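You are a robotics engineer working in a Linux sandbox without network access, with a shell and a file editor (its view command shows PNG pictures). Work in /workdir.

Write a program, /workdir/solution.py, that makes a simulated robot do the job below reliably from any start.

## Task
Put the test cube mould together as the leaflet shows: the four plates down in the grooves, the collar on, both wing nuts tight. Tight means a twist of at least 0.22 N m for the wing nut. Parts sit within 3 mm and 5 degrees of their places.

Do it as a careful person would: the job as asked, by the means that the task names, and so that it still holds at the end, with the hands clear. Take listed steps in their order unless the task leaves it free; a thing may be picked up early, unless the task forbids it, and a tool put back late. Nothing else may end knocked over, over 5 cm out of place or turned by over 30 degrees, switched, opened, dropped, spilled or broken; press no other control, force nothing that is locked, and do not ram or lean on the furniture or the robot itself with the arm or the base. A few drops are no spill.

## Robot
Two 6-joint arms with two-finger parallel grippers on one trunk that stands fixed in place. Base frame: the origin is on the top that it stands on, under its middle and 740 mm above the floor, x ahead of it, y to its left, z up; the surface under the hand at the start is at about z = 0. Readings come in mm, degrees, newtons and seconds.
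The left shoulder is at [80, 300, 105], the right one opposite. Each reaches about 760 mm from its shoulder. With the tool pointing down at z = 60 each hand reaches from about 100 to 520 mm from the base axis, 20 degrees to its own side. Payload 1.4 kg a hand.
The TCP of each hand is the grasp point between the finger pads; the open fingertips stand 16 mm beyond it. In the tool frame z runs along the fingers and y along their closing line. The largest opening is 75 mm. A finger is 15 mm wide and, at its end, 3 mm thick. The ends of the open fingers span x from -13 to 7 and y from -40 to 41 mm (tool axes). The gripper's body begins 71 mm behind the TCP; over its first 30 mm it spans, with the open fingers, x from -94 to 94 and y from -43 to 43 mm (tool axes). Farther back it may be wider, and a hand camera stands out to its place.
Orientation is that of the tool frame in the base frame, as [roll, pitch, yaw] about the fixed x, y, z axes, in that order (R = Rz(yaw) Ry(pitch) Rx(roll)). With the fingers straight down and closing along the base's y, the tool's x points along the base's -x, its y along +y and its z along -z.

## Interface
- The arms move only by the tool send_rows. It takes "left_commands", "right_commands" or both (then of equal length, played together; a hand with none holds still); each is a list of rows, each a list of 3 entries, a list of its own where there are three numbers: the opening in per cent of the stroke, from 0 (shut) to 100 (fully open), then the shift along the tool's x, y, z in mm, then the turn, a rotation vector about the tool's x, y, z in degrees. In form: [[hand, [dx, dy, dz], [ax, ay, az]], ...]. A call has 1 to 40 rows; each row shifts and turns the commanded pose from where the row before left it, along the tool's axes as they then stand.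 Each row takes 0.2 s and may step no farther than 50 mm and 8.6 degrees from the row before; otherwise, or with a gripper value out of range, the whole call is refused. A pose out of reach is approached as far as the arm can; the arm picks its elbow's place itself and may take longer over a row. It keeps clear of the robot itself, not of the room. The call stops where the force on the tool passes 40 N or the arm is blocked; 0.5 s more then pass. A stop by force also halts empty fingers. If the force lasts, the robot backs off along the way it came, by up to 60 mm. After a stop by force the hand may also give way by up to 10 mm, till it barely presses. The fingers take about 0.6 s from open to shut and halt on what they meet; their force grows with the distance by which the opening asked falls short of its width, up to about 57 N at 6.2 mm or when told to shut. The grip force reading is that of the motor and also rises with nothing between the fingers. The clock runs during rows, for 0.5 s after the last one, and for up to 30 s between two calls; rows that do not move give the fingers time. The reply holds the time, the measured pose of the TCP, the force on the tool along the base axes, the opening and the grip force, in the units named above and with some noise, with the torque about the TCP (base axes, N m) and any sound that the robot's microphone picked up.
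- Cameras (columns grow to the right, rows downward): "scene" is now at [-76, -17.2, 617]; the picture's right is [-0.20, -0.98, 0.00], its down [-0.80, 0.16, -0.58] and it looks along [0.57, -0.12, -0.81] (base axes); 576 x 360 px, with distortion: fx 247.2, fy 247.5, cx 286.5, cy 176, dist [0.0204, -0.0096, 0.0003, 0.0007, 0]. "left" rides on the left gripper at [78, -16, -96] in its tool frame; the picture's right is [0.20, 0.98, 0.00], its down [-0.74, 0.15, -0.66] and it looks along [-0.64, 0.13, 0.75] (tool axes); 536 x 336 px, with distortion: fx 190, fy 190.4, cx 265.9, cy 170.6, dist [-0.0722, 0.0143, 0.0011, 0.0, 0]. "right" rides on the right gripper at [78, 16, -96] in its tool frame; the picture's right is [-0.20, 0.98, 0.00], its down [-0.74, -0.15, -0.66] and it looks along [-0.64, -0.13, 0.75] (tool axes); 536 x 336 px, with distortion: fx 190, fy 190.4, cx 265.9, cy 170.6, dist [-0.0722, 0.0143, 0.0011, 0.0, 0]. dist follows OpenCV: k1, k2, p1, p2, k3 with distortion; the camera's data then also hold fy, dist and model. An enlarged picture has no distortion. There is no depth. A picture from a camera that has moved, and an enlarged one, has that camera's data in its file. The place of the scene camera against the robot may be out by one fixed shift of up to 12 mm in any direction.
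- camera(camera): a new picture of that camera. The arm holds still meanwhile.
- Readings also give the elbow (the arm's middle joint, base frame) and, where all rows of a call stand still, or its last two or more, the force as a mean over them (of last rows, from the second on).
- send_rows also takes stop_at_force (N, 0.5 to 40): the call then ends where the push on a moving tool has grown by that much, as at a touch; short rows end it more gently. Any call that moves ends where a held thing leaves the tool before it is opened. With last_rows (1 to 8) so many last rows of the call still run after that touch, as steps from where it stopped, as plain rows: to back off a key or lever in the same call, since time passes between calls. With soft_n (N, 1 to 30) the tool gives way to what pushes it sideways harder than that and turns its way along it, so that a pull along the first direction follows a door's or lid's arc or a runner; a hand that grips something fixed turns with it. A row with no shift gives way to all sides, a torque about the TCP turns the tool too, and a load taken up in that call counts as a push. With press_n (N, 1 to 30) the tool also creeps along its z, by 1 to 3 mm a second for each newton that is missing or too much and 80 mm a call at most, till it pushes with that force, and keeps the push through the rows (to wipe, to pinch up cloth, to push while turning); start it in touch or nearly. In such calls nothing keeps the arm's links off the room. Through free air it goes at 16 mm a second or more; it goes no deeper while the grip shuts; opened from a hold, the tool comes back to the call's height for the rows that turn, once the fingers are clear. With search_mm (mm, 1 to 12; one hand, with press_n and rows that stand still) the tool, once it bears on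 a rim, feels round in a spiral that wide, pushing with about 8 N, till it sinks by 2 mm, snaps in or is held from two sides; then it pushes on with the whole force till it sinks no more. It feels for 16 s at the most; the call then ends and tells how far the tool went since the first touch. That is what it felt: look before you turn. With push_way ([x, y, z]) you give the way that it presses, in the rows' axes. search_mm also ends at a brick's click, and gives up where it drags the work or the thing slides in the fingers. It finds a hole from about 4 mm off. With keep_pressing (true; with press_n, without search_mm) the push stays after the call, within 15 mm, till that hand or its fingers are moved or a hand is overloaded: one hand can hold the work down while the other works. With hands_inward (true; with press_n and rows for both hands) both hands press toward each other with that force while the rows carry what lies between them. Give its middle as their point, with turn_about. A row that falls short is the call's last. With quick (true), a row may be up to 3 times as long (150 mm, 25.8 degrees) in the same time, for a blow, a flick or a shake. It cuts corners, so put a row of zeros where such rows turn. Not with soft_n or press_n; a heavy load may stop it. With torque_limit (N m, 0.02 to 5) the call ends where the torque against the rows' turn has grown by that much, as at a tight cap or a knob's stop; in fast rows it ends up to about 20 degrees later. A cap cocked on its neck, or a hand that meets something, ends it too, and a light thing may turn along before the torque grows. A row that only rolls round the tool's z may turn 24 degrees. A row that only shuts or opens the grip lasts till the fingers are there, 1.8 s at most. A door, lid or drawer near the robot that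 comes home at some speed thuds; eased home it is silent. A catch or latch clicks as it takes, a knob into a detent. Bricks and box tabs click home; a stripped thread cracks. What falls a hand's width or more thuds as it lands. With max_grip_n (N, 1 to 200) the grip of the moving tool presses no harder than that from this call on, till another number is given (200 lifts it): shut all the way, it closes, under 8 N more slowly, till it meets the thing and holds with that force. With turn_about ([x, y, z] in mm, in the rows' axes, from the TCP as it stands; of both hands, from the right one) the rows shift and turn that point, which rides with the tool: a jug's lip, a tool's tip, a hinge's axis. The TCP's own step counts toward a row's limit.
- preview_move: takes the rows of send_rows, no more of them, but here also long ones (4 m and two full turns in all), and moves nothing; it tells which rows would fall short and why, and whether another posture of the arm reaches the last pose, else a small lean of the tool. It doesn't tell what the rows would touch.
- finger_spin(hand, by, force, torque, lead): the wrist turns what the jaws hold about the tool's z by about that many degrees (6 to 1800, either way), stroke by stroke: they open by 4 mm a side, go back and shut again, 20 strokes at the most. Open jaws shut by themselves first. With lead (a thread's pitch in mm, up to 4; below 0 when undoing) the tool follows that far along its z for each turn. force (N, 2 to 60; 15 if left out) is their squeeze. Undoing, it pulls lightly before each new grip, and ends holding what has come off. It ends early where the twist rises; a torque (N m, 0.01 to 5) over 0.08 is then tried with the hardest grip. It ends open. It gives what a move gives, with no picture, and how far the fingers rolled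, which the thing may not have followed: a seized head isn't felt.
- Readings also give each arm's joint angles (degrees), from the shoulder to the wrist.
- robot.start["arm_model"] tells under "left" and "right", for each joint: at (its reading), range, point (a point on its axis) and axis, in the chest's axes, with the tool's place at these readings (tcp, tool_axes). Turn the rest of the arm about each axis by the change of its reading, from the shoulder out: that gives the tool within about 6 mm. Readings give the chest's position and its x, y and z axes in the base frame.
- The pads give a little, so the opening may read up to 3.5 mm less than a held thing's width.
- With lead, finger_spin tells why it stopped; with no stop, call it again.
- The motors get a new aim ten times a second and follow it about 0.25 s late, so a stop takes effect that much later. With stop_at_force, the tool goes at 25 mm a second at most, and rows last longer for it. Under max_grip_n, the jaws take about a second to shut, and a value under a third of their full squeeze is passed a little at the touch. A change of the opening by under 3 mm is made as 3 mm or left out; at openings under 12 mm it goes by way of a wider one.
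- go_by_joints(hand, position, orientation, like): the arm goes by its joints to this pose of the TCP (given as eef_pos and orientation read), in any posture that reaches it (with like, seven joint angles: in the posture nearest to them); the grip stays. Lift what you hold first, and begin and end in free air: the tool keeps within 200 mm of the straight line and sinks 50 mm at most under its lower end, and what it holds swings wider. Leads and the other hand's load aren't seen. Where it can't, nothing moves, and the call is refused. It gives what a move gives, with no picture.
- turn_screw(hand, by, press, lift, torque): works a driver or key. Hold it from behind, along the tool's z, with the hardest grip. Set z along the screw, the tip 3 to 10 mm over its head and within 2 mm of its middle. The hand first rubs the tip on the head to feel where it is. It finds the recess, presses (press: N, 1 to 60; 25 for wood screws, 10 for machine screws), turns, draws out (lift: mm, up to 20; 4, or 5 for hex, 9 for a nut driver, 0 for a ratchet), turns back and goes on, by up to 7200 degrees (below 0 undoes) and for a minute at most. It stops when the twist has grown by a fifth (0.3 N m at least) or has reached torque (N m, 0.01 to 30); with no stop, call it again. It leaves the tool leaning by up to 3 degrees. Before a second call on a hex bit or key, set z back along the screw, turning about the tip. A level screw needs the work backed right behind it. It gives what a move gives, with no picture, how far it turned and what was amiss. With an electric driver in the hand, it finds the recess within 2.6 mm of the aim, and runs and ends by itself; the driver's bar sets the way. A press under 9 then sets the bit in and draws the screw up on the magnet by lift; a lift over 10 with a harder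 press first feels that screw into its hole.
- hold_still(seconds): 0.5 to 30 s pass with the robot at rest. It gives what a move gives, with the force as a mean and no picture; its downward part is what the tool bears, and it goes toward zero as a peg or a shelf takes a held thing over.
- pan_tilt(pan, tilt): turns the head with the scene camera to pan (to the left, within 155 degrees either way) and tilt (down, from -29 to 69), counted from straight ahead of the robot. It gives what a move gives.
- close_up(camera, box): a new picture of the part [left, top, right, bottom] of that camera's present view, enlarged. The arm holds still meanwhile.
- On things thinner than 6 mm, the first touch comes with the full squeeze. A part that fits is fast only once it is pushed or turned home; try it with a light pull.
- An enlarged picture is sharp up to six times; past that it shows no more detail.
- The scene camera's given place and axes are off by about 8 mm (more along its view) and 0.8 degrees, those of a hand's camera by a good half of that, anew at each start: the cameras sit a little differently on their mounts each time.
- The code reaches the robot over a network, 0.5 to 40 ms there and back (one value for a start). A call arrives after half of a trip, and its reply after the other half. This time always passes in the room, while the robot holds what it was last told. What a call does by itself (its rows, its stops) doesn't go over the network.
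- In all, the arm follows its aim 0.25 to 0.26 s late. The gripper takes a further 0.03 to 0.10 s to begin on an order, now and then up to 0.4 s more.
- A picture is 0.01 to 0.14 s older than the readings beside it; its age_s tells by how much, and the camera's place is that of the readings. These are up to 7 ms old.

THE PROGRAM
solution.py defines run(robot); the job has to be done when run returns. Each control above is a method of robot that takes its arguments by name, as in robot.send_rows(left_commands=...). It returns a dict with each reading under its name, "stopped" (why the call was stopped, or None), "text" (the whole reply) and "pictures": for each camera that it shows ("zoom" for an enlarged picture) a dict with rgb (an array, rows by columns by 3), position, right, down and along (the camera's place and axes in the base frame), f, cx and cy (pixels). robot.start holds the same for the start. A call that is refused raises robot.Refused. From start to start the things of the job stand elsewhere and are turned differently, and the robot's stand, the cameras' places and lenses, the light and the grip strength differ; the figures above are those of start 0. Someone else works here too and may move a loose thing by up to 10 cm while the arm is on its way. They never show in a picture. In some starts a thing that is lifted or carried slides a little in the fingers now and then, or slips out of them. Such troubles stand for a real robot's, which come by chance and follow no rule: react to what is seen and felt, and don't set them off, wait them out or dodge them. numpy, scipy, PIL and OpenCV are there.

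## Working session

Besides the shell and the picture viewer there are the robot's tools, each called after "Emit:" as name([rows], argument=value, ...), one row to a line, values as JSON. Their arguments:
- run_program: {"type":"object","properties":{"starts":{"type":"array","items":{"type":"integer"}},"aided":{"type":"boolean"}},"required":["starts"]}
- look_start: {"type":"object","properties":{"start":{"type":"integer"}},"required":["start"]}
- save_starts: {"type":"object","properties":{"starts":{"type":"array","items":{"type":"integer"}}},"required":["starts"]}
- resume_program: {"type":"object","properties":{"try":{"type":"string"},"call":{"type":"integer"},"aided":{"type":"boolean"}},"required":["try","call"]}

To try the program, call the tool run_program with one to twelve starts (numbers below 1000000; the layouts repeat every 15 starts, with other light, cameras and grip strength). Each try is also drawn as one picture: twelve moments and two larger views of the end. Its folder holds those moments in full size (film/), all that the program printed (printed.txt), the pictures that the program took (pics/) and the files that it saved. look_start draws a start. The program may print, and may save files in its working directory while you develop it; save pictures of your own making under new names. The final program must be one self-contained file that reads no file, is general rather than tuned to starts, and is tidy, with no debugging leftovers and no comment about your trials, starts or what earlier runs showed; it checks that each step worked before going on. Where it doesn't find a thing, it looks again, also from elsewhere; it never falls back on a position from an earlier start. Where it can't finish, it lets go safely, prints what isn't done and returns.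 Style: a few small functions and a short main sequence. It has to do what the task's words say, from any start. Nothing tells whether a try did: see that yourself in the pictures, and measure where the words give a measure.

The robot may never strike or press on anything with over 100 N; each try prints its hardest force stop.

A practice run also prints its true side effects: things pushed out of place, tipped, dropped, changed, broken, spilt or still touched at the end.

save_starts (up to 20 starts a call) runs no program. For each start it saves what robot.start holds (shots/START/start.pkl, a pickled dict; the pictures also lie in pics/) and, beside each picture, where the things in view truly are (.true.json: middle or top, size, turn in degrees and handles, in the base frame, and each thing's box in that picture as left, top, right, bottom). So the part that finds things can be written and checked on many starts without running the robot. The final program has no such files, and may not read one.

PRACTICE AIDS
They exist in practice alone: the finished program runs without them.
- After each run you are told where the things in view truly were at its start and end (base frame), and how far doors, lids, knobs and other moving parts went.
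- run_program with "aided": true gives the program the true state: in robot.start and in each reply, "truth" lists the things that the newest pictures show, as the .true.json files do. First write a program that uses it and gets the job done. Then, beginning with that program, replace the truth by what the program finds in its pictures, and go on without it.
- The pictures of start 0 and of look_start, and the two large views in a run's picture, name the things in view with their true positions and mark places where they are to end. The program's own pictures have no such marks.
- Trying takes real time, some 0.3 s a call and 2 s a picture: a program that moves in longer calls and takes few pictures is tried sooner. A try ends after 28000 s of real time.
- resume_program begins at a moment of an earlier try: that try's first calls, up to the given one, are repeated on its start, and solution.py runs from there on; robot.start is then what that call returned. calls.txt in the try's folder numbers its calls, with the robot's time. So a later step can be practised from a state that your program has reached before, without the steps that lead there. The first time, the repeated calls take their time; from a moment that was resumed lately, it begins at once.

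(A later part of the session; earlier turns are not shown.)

Emit:
run_program(starts=[30,31,32,33,34,36,37,38,39,40,42,44])

```text
start 30: the program ran to its end; ended at 1846 s after 644 calls; force stops 0; side effects: none; picture: runs/028_start30/film.png
truly, at the start (base frame, mm): mould base middle [312.0, 25.0, 44.0], turned 99.0 degrees; grooved side middle [115.0, 43.0, 25.0], turned -85.0 degrees; grooved side middle [363.0, 349.0, 25.0], turned 5.0 degrees; cross plate middle [235.0, -224.0, 29.0], turned -90.0 degrees; cross plate middle [235.0, -268.0, 29.0], turned -90.0 degrees; cross plate middle [235.0, -312.0, 29.0], turned -90.0 degrees; cross plate middle [235.0, -356.0, 29.0], turned -90.0 degrees; filling collar middle [456.0, -260.0, 10.0], turned 87.0 degrees; wing nut middle [122.0, 212.0, 8.0], turned -79.0 degrees; wing nut middle [501.0, 101.0, 8.0], turned -107.0 degrees; leaflet middle [673.0, 77.0, 133.0], turned -87.0 degrees
truly, at the end (base frame, mm): mould base middle [311.0, 25.0, 44.0], turned 99.0 degrees; grooved side middle [341.0, 30.0, 33.0], turned -81.0 degrees; grooved side middle [282.0, 20.0, 33.0], turned 99.0 degrees; cross plate middle [307.0, 52.0, 33.0], turned -81.0 degrees; cross plate middle [316.0, -3.0, 33.0], turned -81.0 degrees; cross plate middle [325.0, -58.0, 33.0], turned -81.0 degrees; cross plate middle [298.0, 108.0, 33.0], turned 99.0 degrees; filling collar middle [311.0, 25.0, 68.0], turned -81.0 degrees; wing nut middle [193.0, 243.0, 7.0], turned -62.0 degrees; wing nut middle [293.0, 143.0, 90.0], turned 38.0 degrees
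Giving up: too much has gone wrong. Not done: 1 x nut, tightening the nuts

start 31: the program ran to its end; ended at 2183 s after 853 calls; force stops 0; side effects: none; picture: runs/028_start31/film.png
truly, at the start (base frame, mm): mould base middle [350.0, 245.0, 44.0], turned 172.0 degrees; grooved side middle [325.0, 475.0, 25.0], turned -89.0 degrees; grooved side middle [141.0, 479.0, 25.0], turned 9.0 degrees; cross plate middle [235.0, -24.0, 29.0], turned -90.0 degrees; cross plate middle [235.0, -68.0, 29.0], turned -90.0 degrees; cross plate middle [235.0, -112.0, 29.0], turned -90.0 degrees; cross plate middle [235.0, -156.0, 29.0], turned -90.0 degrees; filling collar middle [428.0, 11.0, 10.0], turned -122.0 degrees; wing nut middle [491.0, 385.0, 8.0], turned 50.0 degrees; wing nut middle [437.0, 435.0, 8.0], turned 85.0 degrees; leaflet middle [672.0, 149.0, 133.0], turned -86.0 degrees
truly, at the end (base frame, mm): mould base middle [365.0, 219.0, 44.0], turned -177.0 degrees; grooved side middle [366.0, 190.0, 33.0], turned -177.0 degrees; grooved side middle [364.0, 249.0, 33.0], turned 3.0 degrees; cross plate middle [449.0, 223.0, 33.0], turned 3.0 degrees; cross plate middle [393.0, 220.0, 33.0], turned -177.0 degrees; cross plate middle [337.0, 218.0, 33.0], turned 2.0 degrees; cross plate middle [281.0, 215.0, 33.0], turned -177.0 degrees; filling collar middle [365.0, 219.0, 68.0], turned -177.0 degrees; wing nut middle [485.0, 225.0, 90.0], turned -7.0 degrees; wing nut middle [245.0, 213.0, 90.0], turned -71.0 degrees; leaflet middle [672.0, 149.0, 133.0], turned -86.0 degrees
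The mould is together and both nuts are tight.

start 32: the program ran to its end; ended at 1669 s after 724 calls; force stops 0; side effects: none; picture: runs/028_start32/film.png
truly, at the start (base frame, mm): mould base middle [282.0, 14.0, 44.0], turned 147.0 degrees; grooved side middle [404.0, 270.0, 25.0], turned -120.0 degrees; grooved side middle [177.0, 383.0, 25.0], turned 93.0 degrees; cross plate middle [235.0, -124.0, 29.0], turned -90.0 degrees; cross plate middle [235.0, -168.0, 29.0], turned -90.0 degrees; cross plate middle [235.0, -212.0, 29.0], turned -90.0 degrees; cross plate middle [235.0, -256.0, 29.0], turned -90.0 degrees; filling collar middle [416.0, -217.0, 10.0], turned 18.0 degrees; wing nut middle [266.0, 360.0, 8.0], turned 111.0 degrees; wing nut middle [294.0, 213.0, 8.0], turned -118.0 degrees; leaflet middle [665.0, 217.0, 133.0], turned -87.0 degrees
truly, at the end (base frame, mm): mould base middle [281.0, 14.0, 44.0], turned 147.0 degrees; grooved side middle [265.0, -11.0, 33.0], turned 147.0 degrees; grooved side middle [297.0, 39.0, 33.0], turned -33.0 degrees; cross plate middle [258.0, 29.0, 33.0], turned -33.0 degrees; cross plate middle [352.0, -31.0, 33.0], turned -32.0 degrees; cross plate middle [211.0, 59.0, 33.0], turned -33.0 degrees; cross plate middle [305.0, -1.0, 33.0], turned -33.0 degrees; filling collar middle [282.0, 13.0, 68.0], turned 147.0 degrees; wing nut middle [382.0, -51.0, 90.0], turned -42.0 degrees; wing nut middle [180.0, 79.0, 90.0], turned -46.0 degrees; leaflet middle [665.0, 217.0, 133.0], turned -87.0 degrees
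The mould is together and both nuts are tight.

start 33: the program ran to its end; ended at 2236 s after 872 calls; force stops 1, the hardest at 40 N; side effects: none; picture: runs/028_start33/film.png
truly, at the start (base frame, mm): mould base middle [166.0, 89.0, 44.0], turned -100.0 degrees; grooved side middle [331.0, 433.0, 25.0], turned -86.0 degrees; grooved side middle [495.0, 287.0, 25.0], turned -79.0 degrees; cross plate middle [235.0, -124.0, 29.0], turned -90.0 degrees; cross plate middle [235.0, -168.0, 29.0], turned -90.0 degrees; cross plate middle [235.0, -212.0, 29.0], turned -90.0 degrees; cross plate middle [235.0, -256.0, 29.0], turned -90.0 degrees; filling collar middle [351.0, 84.0, 10.0], turned -114.0 degrees; wing nut middle [351.0, 257.0, 8.0], turned 131.0 degrees; wing nut middle [196.0, 326.0, 8.0], turned 89.0 degrees; leaflet middle [675.0, 12.0, 133.0], turned -89.0 degrees
truly, at the end (base frame, mm): mould base middle [166.0, 88.0, 44.0], turned -100.0 degrees; grooved side middle [195.0, 83.0, 33.0], turned -100.0 degrees; grooved side middle [137.0, 94.0, 33.0], turned 80.0 degrees; cross plate middle [171.0, 116.0, 33.0], turned -100.0 degrees; cross plate middle [181.0, 171.0, 33.0], turned -100.0 degrees; cross plate middle [151.0, 6.0, 33.0], turned 80.0 degrees; cross plate middle [161.0, 61.0, 33.0], turned 80.0 degrees; filling collar middle [166.0, 89.0, 68.0], turned -100.0 degrees; wing nut middle [145.0, -30.0, 90.0], turned -22.0 degrees; wing nut middle [187.0, 207.0, 90.0], turned -37.0 degrees
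The mould is together and both nuts are tight.

start 34: the program ran to its end; ended at 3302 s after 1048 calls; force stops 0; side effects: mould plate3 is still touched; picture: runs/028_start34/film.png
truly, at the start (base frame, mm): mould base middle [214.0, 20.0, 44.0], turned -86.0 degrees; grooved side middle [365.0, 277.0, 25.0], turned -1.0 degrees; grooved side middle [216.0, 352.0, 25.0], turned -93.0 degrees; cross plate middle [235.0, -224.0, 29.0], turned -90.0 degrees; cross plate middle [235.0, -268.0, 29.0], turned -90.0 degrees; cross plate middle [235.0, -312.0, 29.0], turned -90.0 degrees; cross plate middle [235.0, -356.0, 29.0], turned -90.0 degrees; filling collar middle [439.0, -203.0, 10.0], turned -73.0 degrees; wing nut middle [413.0, 43.0, 8.0], turned -116.0 degrees; wing nut middle [353.0, 200.0, 8.0], turned 118.0 degrees; leaflet middle [664.0, 71.0, 133.0], turned -92.0 degrees
truly, at the end (base frame, mm): mould base middle [215.0, 19.0, 44.0], turned -85.0 degrees; grooved side middle [281.0, 29.0, 12.0], turned -86.0 degrees; grooved side middle [185.0, 17.0, 33.0], turned 95.0 degrees; cross plate middle [217.0, -8.0, 33.0], turned -82.0 degrees; cross plate middle [212.0, 48.0, 33.0], turned -82.0 degrees; cross plate middle [235.0, -312.0, 29.0], turned -90.0 degrees; cross plate middle [222.0, -63.0, 93.0], turned 95.0 degrees; filling collar middle [439.0, -203.0, 10.0], turned -73.0 degrees; wing nut middle [413.0, 43.0, 8.0], turned -116.0 degrees; wing nut middle [353.0, 200.0, 8.0], turned 118.0 degrees
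RuntimeError: time cap

start 36: the program ran to its end; ended at 2223 s after 831 calls; force stops 0; side effects: none; picture: runs/028_start36/film.png
truly, at the start (base frame, mm): mould base middle [340.0, -79.0, 44.0], turned 117.0 degrees; grooved side middle [123.0, 98.0, 25.0], turned 134.0 degrees; grooved side middle [0.0, -142.0, 25.0], turned 58.0 degrees; cross plate middle [466.0, -346.0, 29.0], turned -45.0 degrees; cross plate middle [497.0, -377.0, 29.0], turned -45.0 degrees; cross plate middle [528.0, -408.0, 29.0], turned -45.0 degrees; filling collar middle [666.0, -278.0, 10.0], turned -73.0 degrees; wing nut middle [221.0, 66.0, 8.0], turned 153.0 degrees; wing nut middle [354.0, 126.0, 8.0], turned -76.0 degrees; leaflet middle [609.0, 149.0, 133.0], turned -44.0 degrees
truly, at the end (base frame, mm): mould base middle [339.0, -78.0, 44.0], turned 117.0 degrees; grooved side middle [313.0, -92.0, 33.0], turned 117.0 degrees; grooved side middle [366.0, -65.0, 33.0], turned -63.0 degrees; cross plate middle [327.0, -53.0, 33.0], turned -63.0 degrees; cross plate middle [352.0, -103.0, 33.0], turned -63.0 degrees; cross plate middle [302.0, -3.0, 33.0], turned -63.0 degrees; cross plate middle [378.0, -153.0, 33.0], turned -63.0 degrees; filling collar middle [339.0, -78.0, 68.0], turned -63.0 degrees; wing nut middle [285.0, 29.0, 90.0], turned -63.0 degrees; wing nut middle [394.0, -185.0, 90.0], turned 122.0 degrees; leaflet middle [609.0, 149.0, 133.0], turned -44.0 degrees
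The mould is together and both nuts are tight.

start 37: the program ran to its end; ended at 2319 s after 1001 calls; force stops 0; side effects: none; picture: runs/028_start37/film.png
truly, at the start (base frame, mm): mould base middle [380.0, -42.0, 44.0], turned -27.0 degrees; grooved side middle [257.0, 191.0, 25.0], turned -117.0 degrees; grooved side middle [132.0, 27.0, 25.0], turned 92.0 degrees; cross plate middle [235.0, -224.0, 29.0], turned -90.0 degrees; cross plate middle [235.0, -268.0, 29.0], turned -90.0 degrees; cross plate middle [235.0, -312.0, 29.0], turned -90.0 degrees; cross plate middle [235.0, -356.0, 29.0], turned -90.0 degrees; filling collar middle [434.0, -328.0, 10.0], turned 3.0 degrees; wing nut middle [418.0, 273.0, 8.0], turned -8.0 degrees; wing nut middle [385.0, 115.0, 8.0], turned -147.0 degrees; leaflet middle [649.0, -51.0, 133.0], turned -88.0 degrees
truly, at the end (base frame, mm): mould base middle [380.0, -42.0, 44.0], turned -27.0 degrees; grooved side middle [394.0, -15.0, 33.0], turned -27.0 degrees; grooved side middle [367.0, -68.0, 33.0], turned 153.0 degrees; cross plate middle [356.0, -29.0, 33.0], turned -27.0 degrees; cross plate middle [306.0, -3.0, 33.0], turned -27.0 degrees; cross plate middle [455.0, -80.0, 33.0], turned 153.0 degrees; cross plate middle [406.0, -54.0, 33.0], turned 153.0 degrees; filling collar middle [381.0, -42.0, 68.0], turned 153.0 degrees; wing nut middle [487.0, -97.0, 90.0], turned -21.0 degrees; wing nut middle [274.0, 13.0, 90.0], turned -50.0 degrees
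The mould is together and both nuts are tight.

start 38: the program ran to its end; ended at 418 s after 141 calls; force stops 0; side effects: none; picture: runs/028_start38/film.png
truly, at the start (base frame, mm): mould base middle [337.0, 234.0, 45.0], turned 76.0 degrees; grooved side middle [-89.0, 182.0, 25.0], turned -99.0 degrees; grooved side middle [187.0, -36.0, 25.0], turned 70.0 degrees; cross plate middle [416.0, 395.0, 29.0], turned 45.0 degrees; cross plate middle [448.0, 426.0, 29.0], turned 45.0 degrees; cross plate middle [479.0, 457.0, 29.0], turned 45.0 degrees; cross plate middle [510.0, 489.0, 29.0], turned 45.0 degrees; filling collar middle [273.0, 438.0, 10.0], turned 37.0 degrees; wing nut middle [149.0, 304.0, 8.0], turned -135.0 degrees; leaflet middle [-105.0, 496.0, 133.0], turned 47.0 degrees
truly, at the end (base frame, mm): mould base middle [337.0, 234.0, 45.0], turned 76.0 degrees; grooved side middle [207.0, 130.0, 25.0], turned 75.0 degrees; grooved side middle [365.0, 227.0, 34.0], turned -104.0 degrees; cross plate middle [416.0, 395.0, 29.0], turned 45.0 degrees; cross plate middle [448.0, 426.0, 29.0], turned 45.0 degrees; cross plate middle [479.0, 457.0, 29.0], turned 45.0 degrees; cross plate middle [510.0, 489.0, 29.0], turned 45.0 degrees; filling collar middle [273.0, 438.0, 10.0], turned 37.0 degrees; wing nut middle [139.0, 127.0, 8.0], turned -3.0 degrees; wing nut middle [149.0, 304.0, 8.0], turned -135.0 degrees
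Giving up: too much has gone wrong. Not done: 1 x side, 4 x plate, 1 x collar, 2 x nut, tightening the nuts

start 39: the program ran to its end; ended at 1094 s after 379 calls; force stops 0; side effects: none; picture: runs/028_start39/film.png
truly, at the start (base frame, mm): mould base middle [268.0, -175.0, 44.0], turned 13.0 degrees; grooved side middle [333.0, 182.0, 25.0], turned -70.0 degrees; grooved side middle [218.0, 154.0, 25.0], turned -94.0 degrees; cross plate middle [235.0, -324.0, 29.0], turned -90.0 degrees; cross plate middle [235.0, -368.0, 29.0], turned -90.0 degrees; filling collar middle [446.0, -395.0, 10.0], turned 16.0 degrees; wing nut middle [231.0, -46.0, 8.0], turned 67.0 degrees; wing nut middle [90.0, 74.0, 8.0], turned 163.0 degrees; leaflet middle [667.0, -65.0, 133.0], turned -91.0 degrees
truly, at the end (base frame, mm): mould base middle [268.0, -175.0, 44.0], turned 13.0 degrees; grooved side middle [261.0, -146.0, 33.0], turned 13.0 degrees; grooved side middle [274.0, -204.0, 33.0], turned -167.0 degrees; cross plate middle [350.0, -157.0, 33.0], turned -166.0 degrees; cross plate middle [186.0, -194.0, 33.0], turned -167.0 degrees; cross plate middle [295.0, -169.0, 33.0], turned -167.0 degrees; cross plate middle [240.0, -182.0, 33.0], turned -167.0 degrees; filling collar middle [267.0, -175.0, 68.0], turned 13.0 degrees; wing nut middle [231.0, -46.0, 8.0], turned 67.0 degrees; wing nut middle [90.0, 74.0, 8.0], turned 163.0 degrees
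Giving up: it found no way there; nothing moved. Not done: 2 x nut, tightening the nuts
Refused: it found no way there; nothing moved

start 40: the program ran to its end; ended at 2186 s after 947 calls; force stops 0; side effects: none; picture: runs/028_start40/film.png
truly, at the start (base frame, mm): mould base middle [279.0, 200.0, 44.0], turned 150.0 degrees; grooved side middle [457.0, 526.0, 25.0], turned -18.0 degrees; grooved side middle [119.0, 533.0, 25.0], turned 26.0 degrees; cross plate middle [235.0, -24.0, 29.0], turned -90.0 degrees; cross plate middle [235.0, -68.0, 29.0], turned -90.0 degrees; cross plate middle [235.0, -112.0, 29.0], turned -90.0 degrees; cross plate middle [235.0, -156.0, 29.0], turned -90.0 degrees; filling collar middle [440.0, -141.0, 10.0], turned -16.0 degrees; wing nut middle [337.0, 417.0, 8.0], turned 7.0 degrees; wing nut middle [316.0, 491.0, 8.0], turned -85.0 degrees; leaflet middle [634.0, 166.0, 133.0], turned -83.0 degrees
truly, at the end (base frame, mm): mould base middle [281.0, 201.0, 44.0], turned 149.0 degrees; grooved side middle [296.0, 226.0, 33.0], turned -31.0 degrees; grooved side middle [265.0, 176.0, 33.0], turned 149.0 degrees; cross plate middle [304.0, 187.0, 33.0], turned -31.0 degrees; cross plate middle [256.0, 215.0, 33.0], turned -31.0 degrees; cross plate middle [353.0, 158.0, 33.0], turned -31.0 degrees; filling collar middle [281.0, 201.0, 68.0], turned 149.0 degrees; wing nut middle [384.0, 140.0, 90.0], turned -103.0 degrees; wing nut middle [177.0, 262.0, 90.0], turned 108.0 degrees; leaflet middle [634.0, 166.0, 133.0], turned -83.0 degrees
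The mould is together and both nuts are tight.

start 42: the program ran to its end; ended at 1918 s after 764 calls; force stops 1, the hardest at 40 N; side effects: none; picture: runs/028_start42/film.png
truly, at the start (base frame, mm): mould base middle [243.0, -132.0, 44.0], turned 174.0 degrees; grooved side middle [307.0, 155.0, 25.0], turned -95.0 degrees; grooved side middle [144.0, 161.0, 25.0], turned -80.0 degrees; cross plate middle [235.0, -324.0, 29.0], turned -90.0 degrees; cross plate middle [235.0, -368.0, 29.0], turned -90.0 degrees; cross plate middle [235.0, -412.0, 29.0], turned -90.0 degrees; cross plate middle [235.0, -456.0, 29.0], turned -90.0 degrees; filling collar middle [463.0, -446.0, 10.0], turned 161.0 degrees; wing nut middle [246.0, 236.0, 8.0], turned -30.0 degrees; wing nut middle [401.0, 8.0, 8.0], turned -110.0 degrees; leaflet middle [607.0, -28.0, 133.0], turned -81.0 degrees
truly, at the end (base frame, mm): mould base middle [244.0, -132.0, 44.0], turned 174.0 degrees; grooved side middle [247.0, -103.0, 33.0], turned -6.0 degrees; grooved side middle [240.0, -162.0, 33.0], turned 174.0 degrees; cross plate middle [160.0, -123.0, 33.0], turned -6.0 degrees; cross plate middle [327.0, -142.0, 33.0], turned -6.0 degrees; cross plate middle [272.0, -135.0, 33.0], turned -6.0 degrees; cross plate middle [216.0, -129.0, 33.0], turned -6.0 degrees; filling collar middle [243.0, -132.0, 68.0], turned 174.0 degrees; wing nut middle [124.0, -119.0, 90.0], turned -105.0 degrees; wing nut middle [363.0, -145.0, 90.0], turned 144.0 degrees
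The mould is together and both nuts are tight.

start 44: the program ran to its end; ended at 1171 s after 475 calls; force stops 0; side effects: mould nut0 is still touched; picture: runs/028_start44/film.png
truly, at the start (base frame, mm): mould base middle [258.0, -81.0, 44.0], turned 3.0 degrees; grooved side middle [272.0, 29.0, 25.0], turned -11.0 degrees; grooved side middle [333.0, 212.0, 25.0], turned 78.0 degrees; cross plate middle [235.0, -324.0, 29.0], turned -90.0 degrees; cross plate middle [235.0, -368.0, 29.0], turned -90.0 degrees; cross plate middle [235.0, -412.0, 29.0], turned -90.0 degrees; cross plate middle [235.0, -456.0, 29.0], turned -90.0 degrees; filling collar middle [455.0, -413.0, 10.0], turned 89.0 degrees; wing nut middle [419.0, 174.0, 8.0], turned -34.0 degrees; leaflet middle [593.0, 20.0, 133.0], turned -81.0 degrees
truly, at the end (base frame, mm): mould base middle [258.0, -81.0, 44.0], turned 3.0 degrees; grooved side middle [256.0, -51.0, 33.0], turned 3.0 degrees; grooved side middle [259.0, -110.0, 33.0], turned -177.0 degrees; filling collar middle [257.0, -81.0, 68.0], turned 3.0 degrees; wing nut middle [177.0, 197.0, 32.0], turned -154.0 degrees; wing nut middle [378.0, -75.0, 90.0], turned 31.0 degrees; leaflet middle [593.0, 20.0, 133.0], turned -81.0 degrees
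Giving up: too much has gone wrong. Not done: 1 x nut, tightening the nuts
The hands may not be clear: no place found to set the nut down
```

```bash
cd /workdir && ls && wc -l src/* && cat over.sh show.sh build.sh fits.sh
```

```text
build.sh
dev.py
exp
fits.sh
mont.py
over.sh
pics
runs
shots
show.sh
solution.py
src
src_025
start0
tmp
    45 src/kin0.py
   156 src/p1_geometry.py
   159 src/p2_shapes.py
   360 src/p3_vision.py
   168 src/p4_things.py
   199 src/p5_arm.py
   133 src/p6_space.py
   311 src/p7_bench.py
   475 src/p8_handling.py
   106 src/p9_task.py
   155 src/shape0.py
  2267 total
#!/bin/bash
# over.sh RUNPREFIX : troubles and homes per start
for d in /workdir/runs/$1_start*; do echo "== $(basename $d) $(grep real $d/dbg.txt | tail -1)"; grep -E "PRINT|HOME|Traceback" $d/dbg.txt | sed -E 's/ t[0-9]+\]/]/; s/PRINT Once more: //; s/HOME /+/' | cut -c1-70 | tr '\n' ' '; echo; done
#!/bin/bash
# show.sh RUN FROMCALL TOCALL [grep -v pattern]
awk -v a=$2 -v b=$3 '{n=substr($1,2)+0} /^\[/ && n>=a && n<=b' /workdir/runs/$1/dbg.txt | grep -Ev " cand |\] thing |${4:-zzzz}" | sed -E 's/ sig=\[[^]]*\]//; s/ [0-9.]+s$//; s/  +/ /g; s/\[ /[/g; s/ \]/]/g' | cut -c1-170
#!/bin/bash
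# build.sh            -> final solution; build.sh dbg [extra files appended after the debug layer]
cd /workdir
if [ "$1" = dbg ]; then shift; cat src/p[1-9]_*.py exp/debug.py "$@" > solution.py; else cat src/p[1-9]_*.py > solution.py; fi
python3 -c "import ast;ast.parse(open('/workdir/solution.py').read())" && wc -l solution.py
#!/bin/bash
# fits.sh RUN SCALE COLS n n n ...   (n may be RUN:n)
cd /workdir && python3 - "$@" <<'P'
exec(open('exp/load.py').read())
r,s,c,*ns=sys.argv[1:]; ims=[]; labs=[]
for n in ns:
    if ':' in n: r,n=n.split(':')
    d=loadfit(r,int(n)); ims+=[draw(v,d['shape'],d['T'],d['others']) for v in d['views']]; labs+=[n]*len(d['views'])
sheet(ims,'tmp/a.png',int(c),float(s),labs)
P
```

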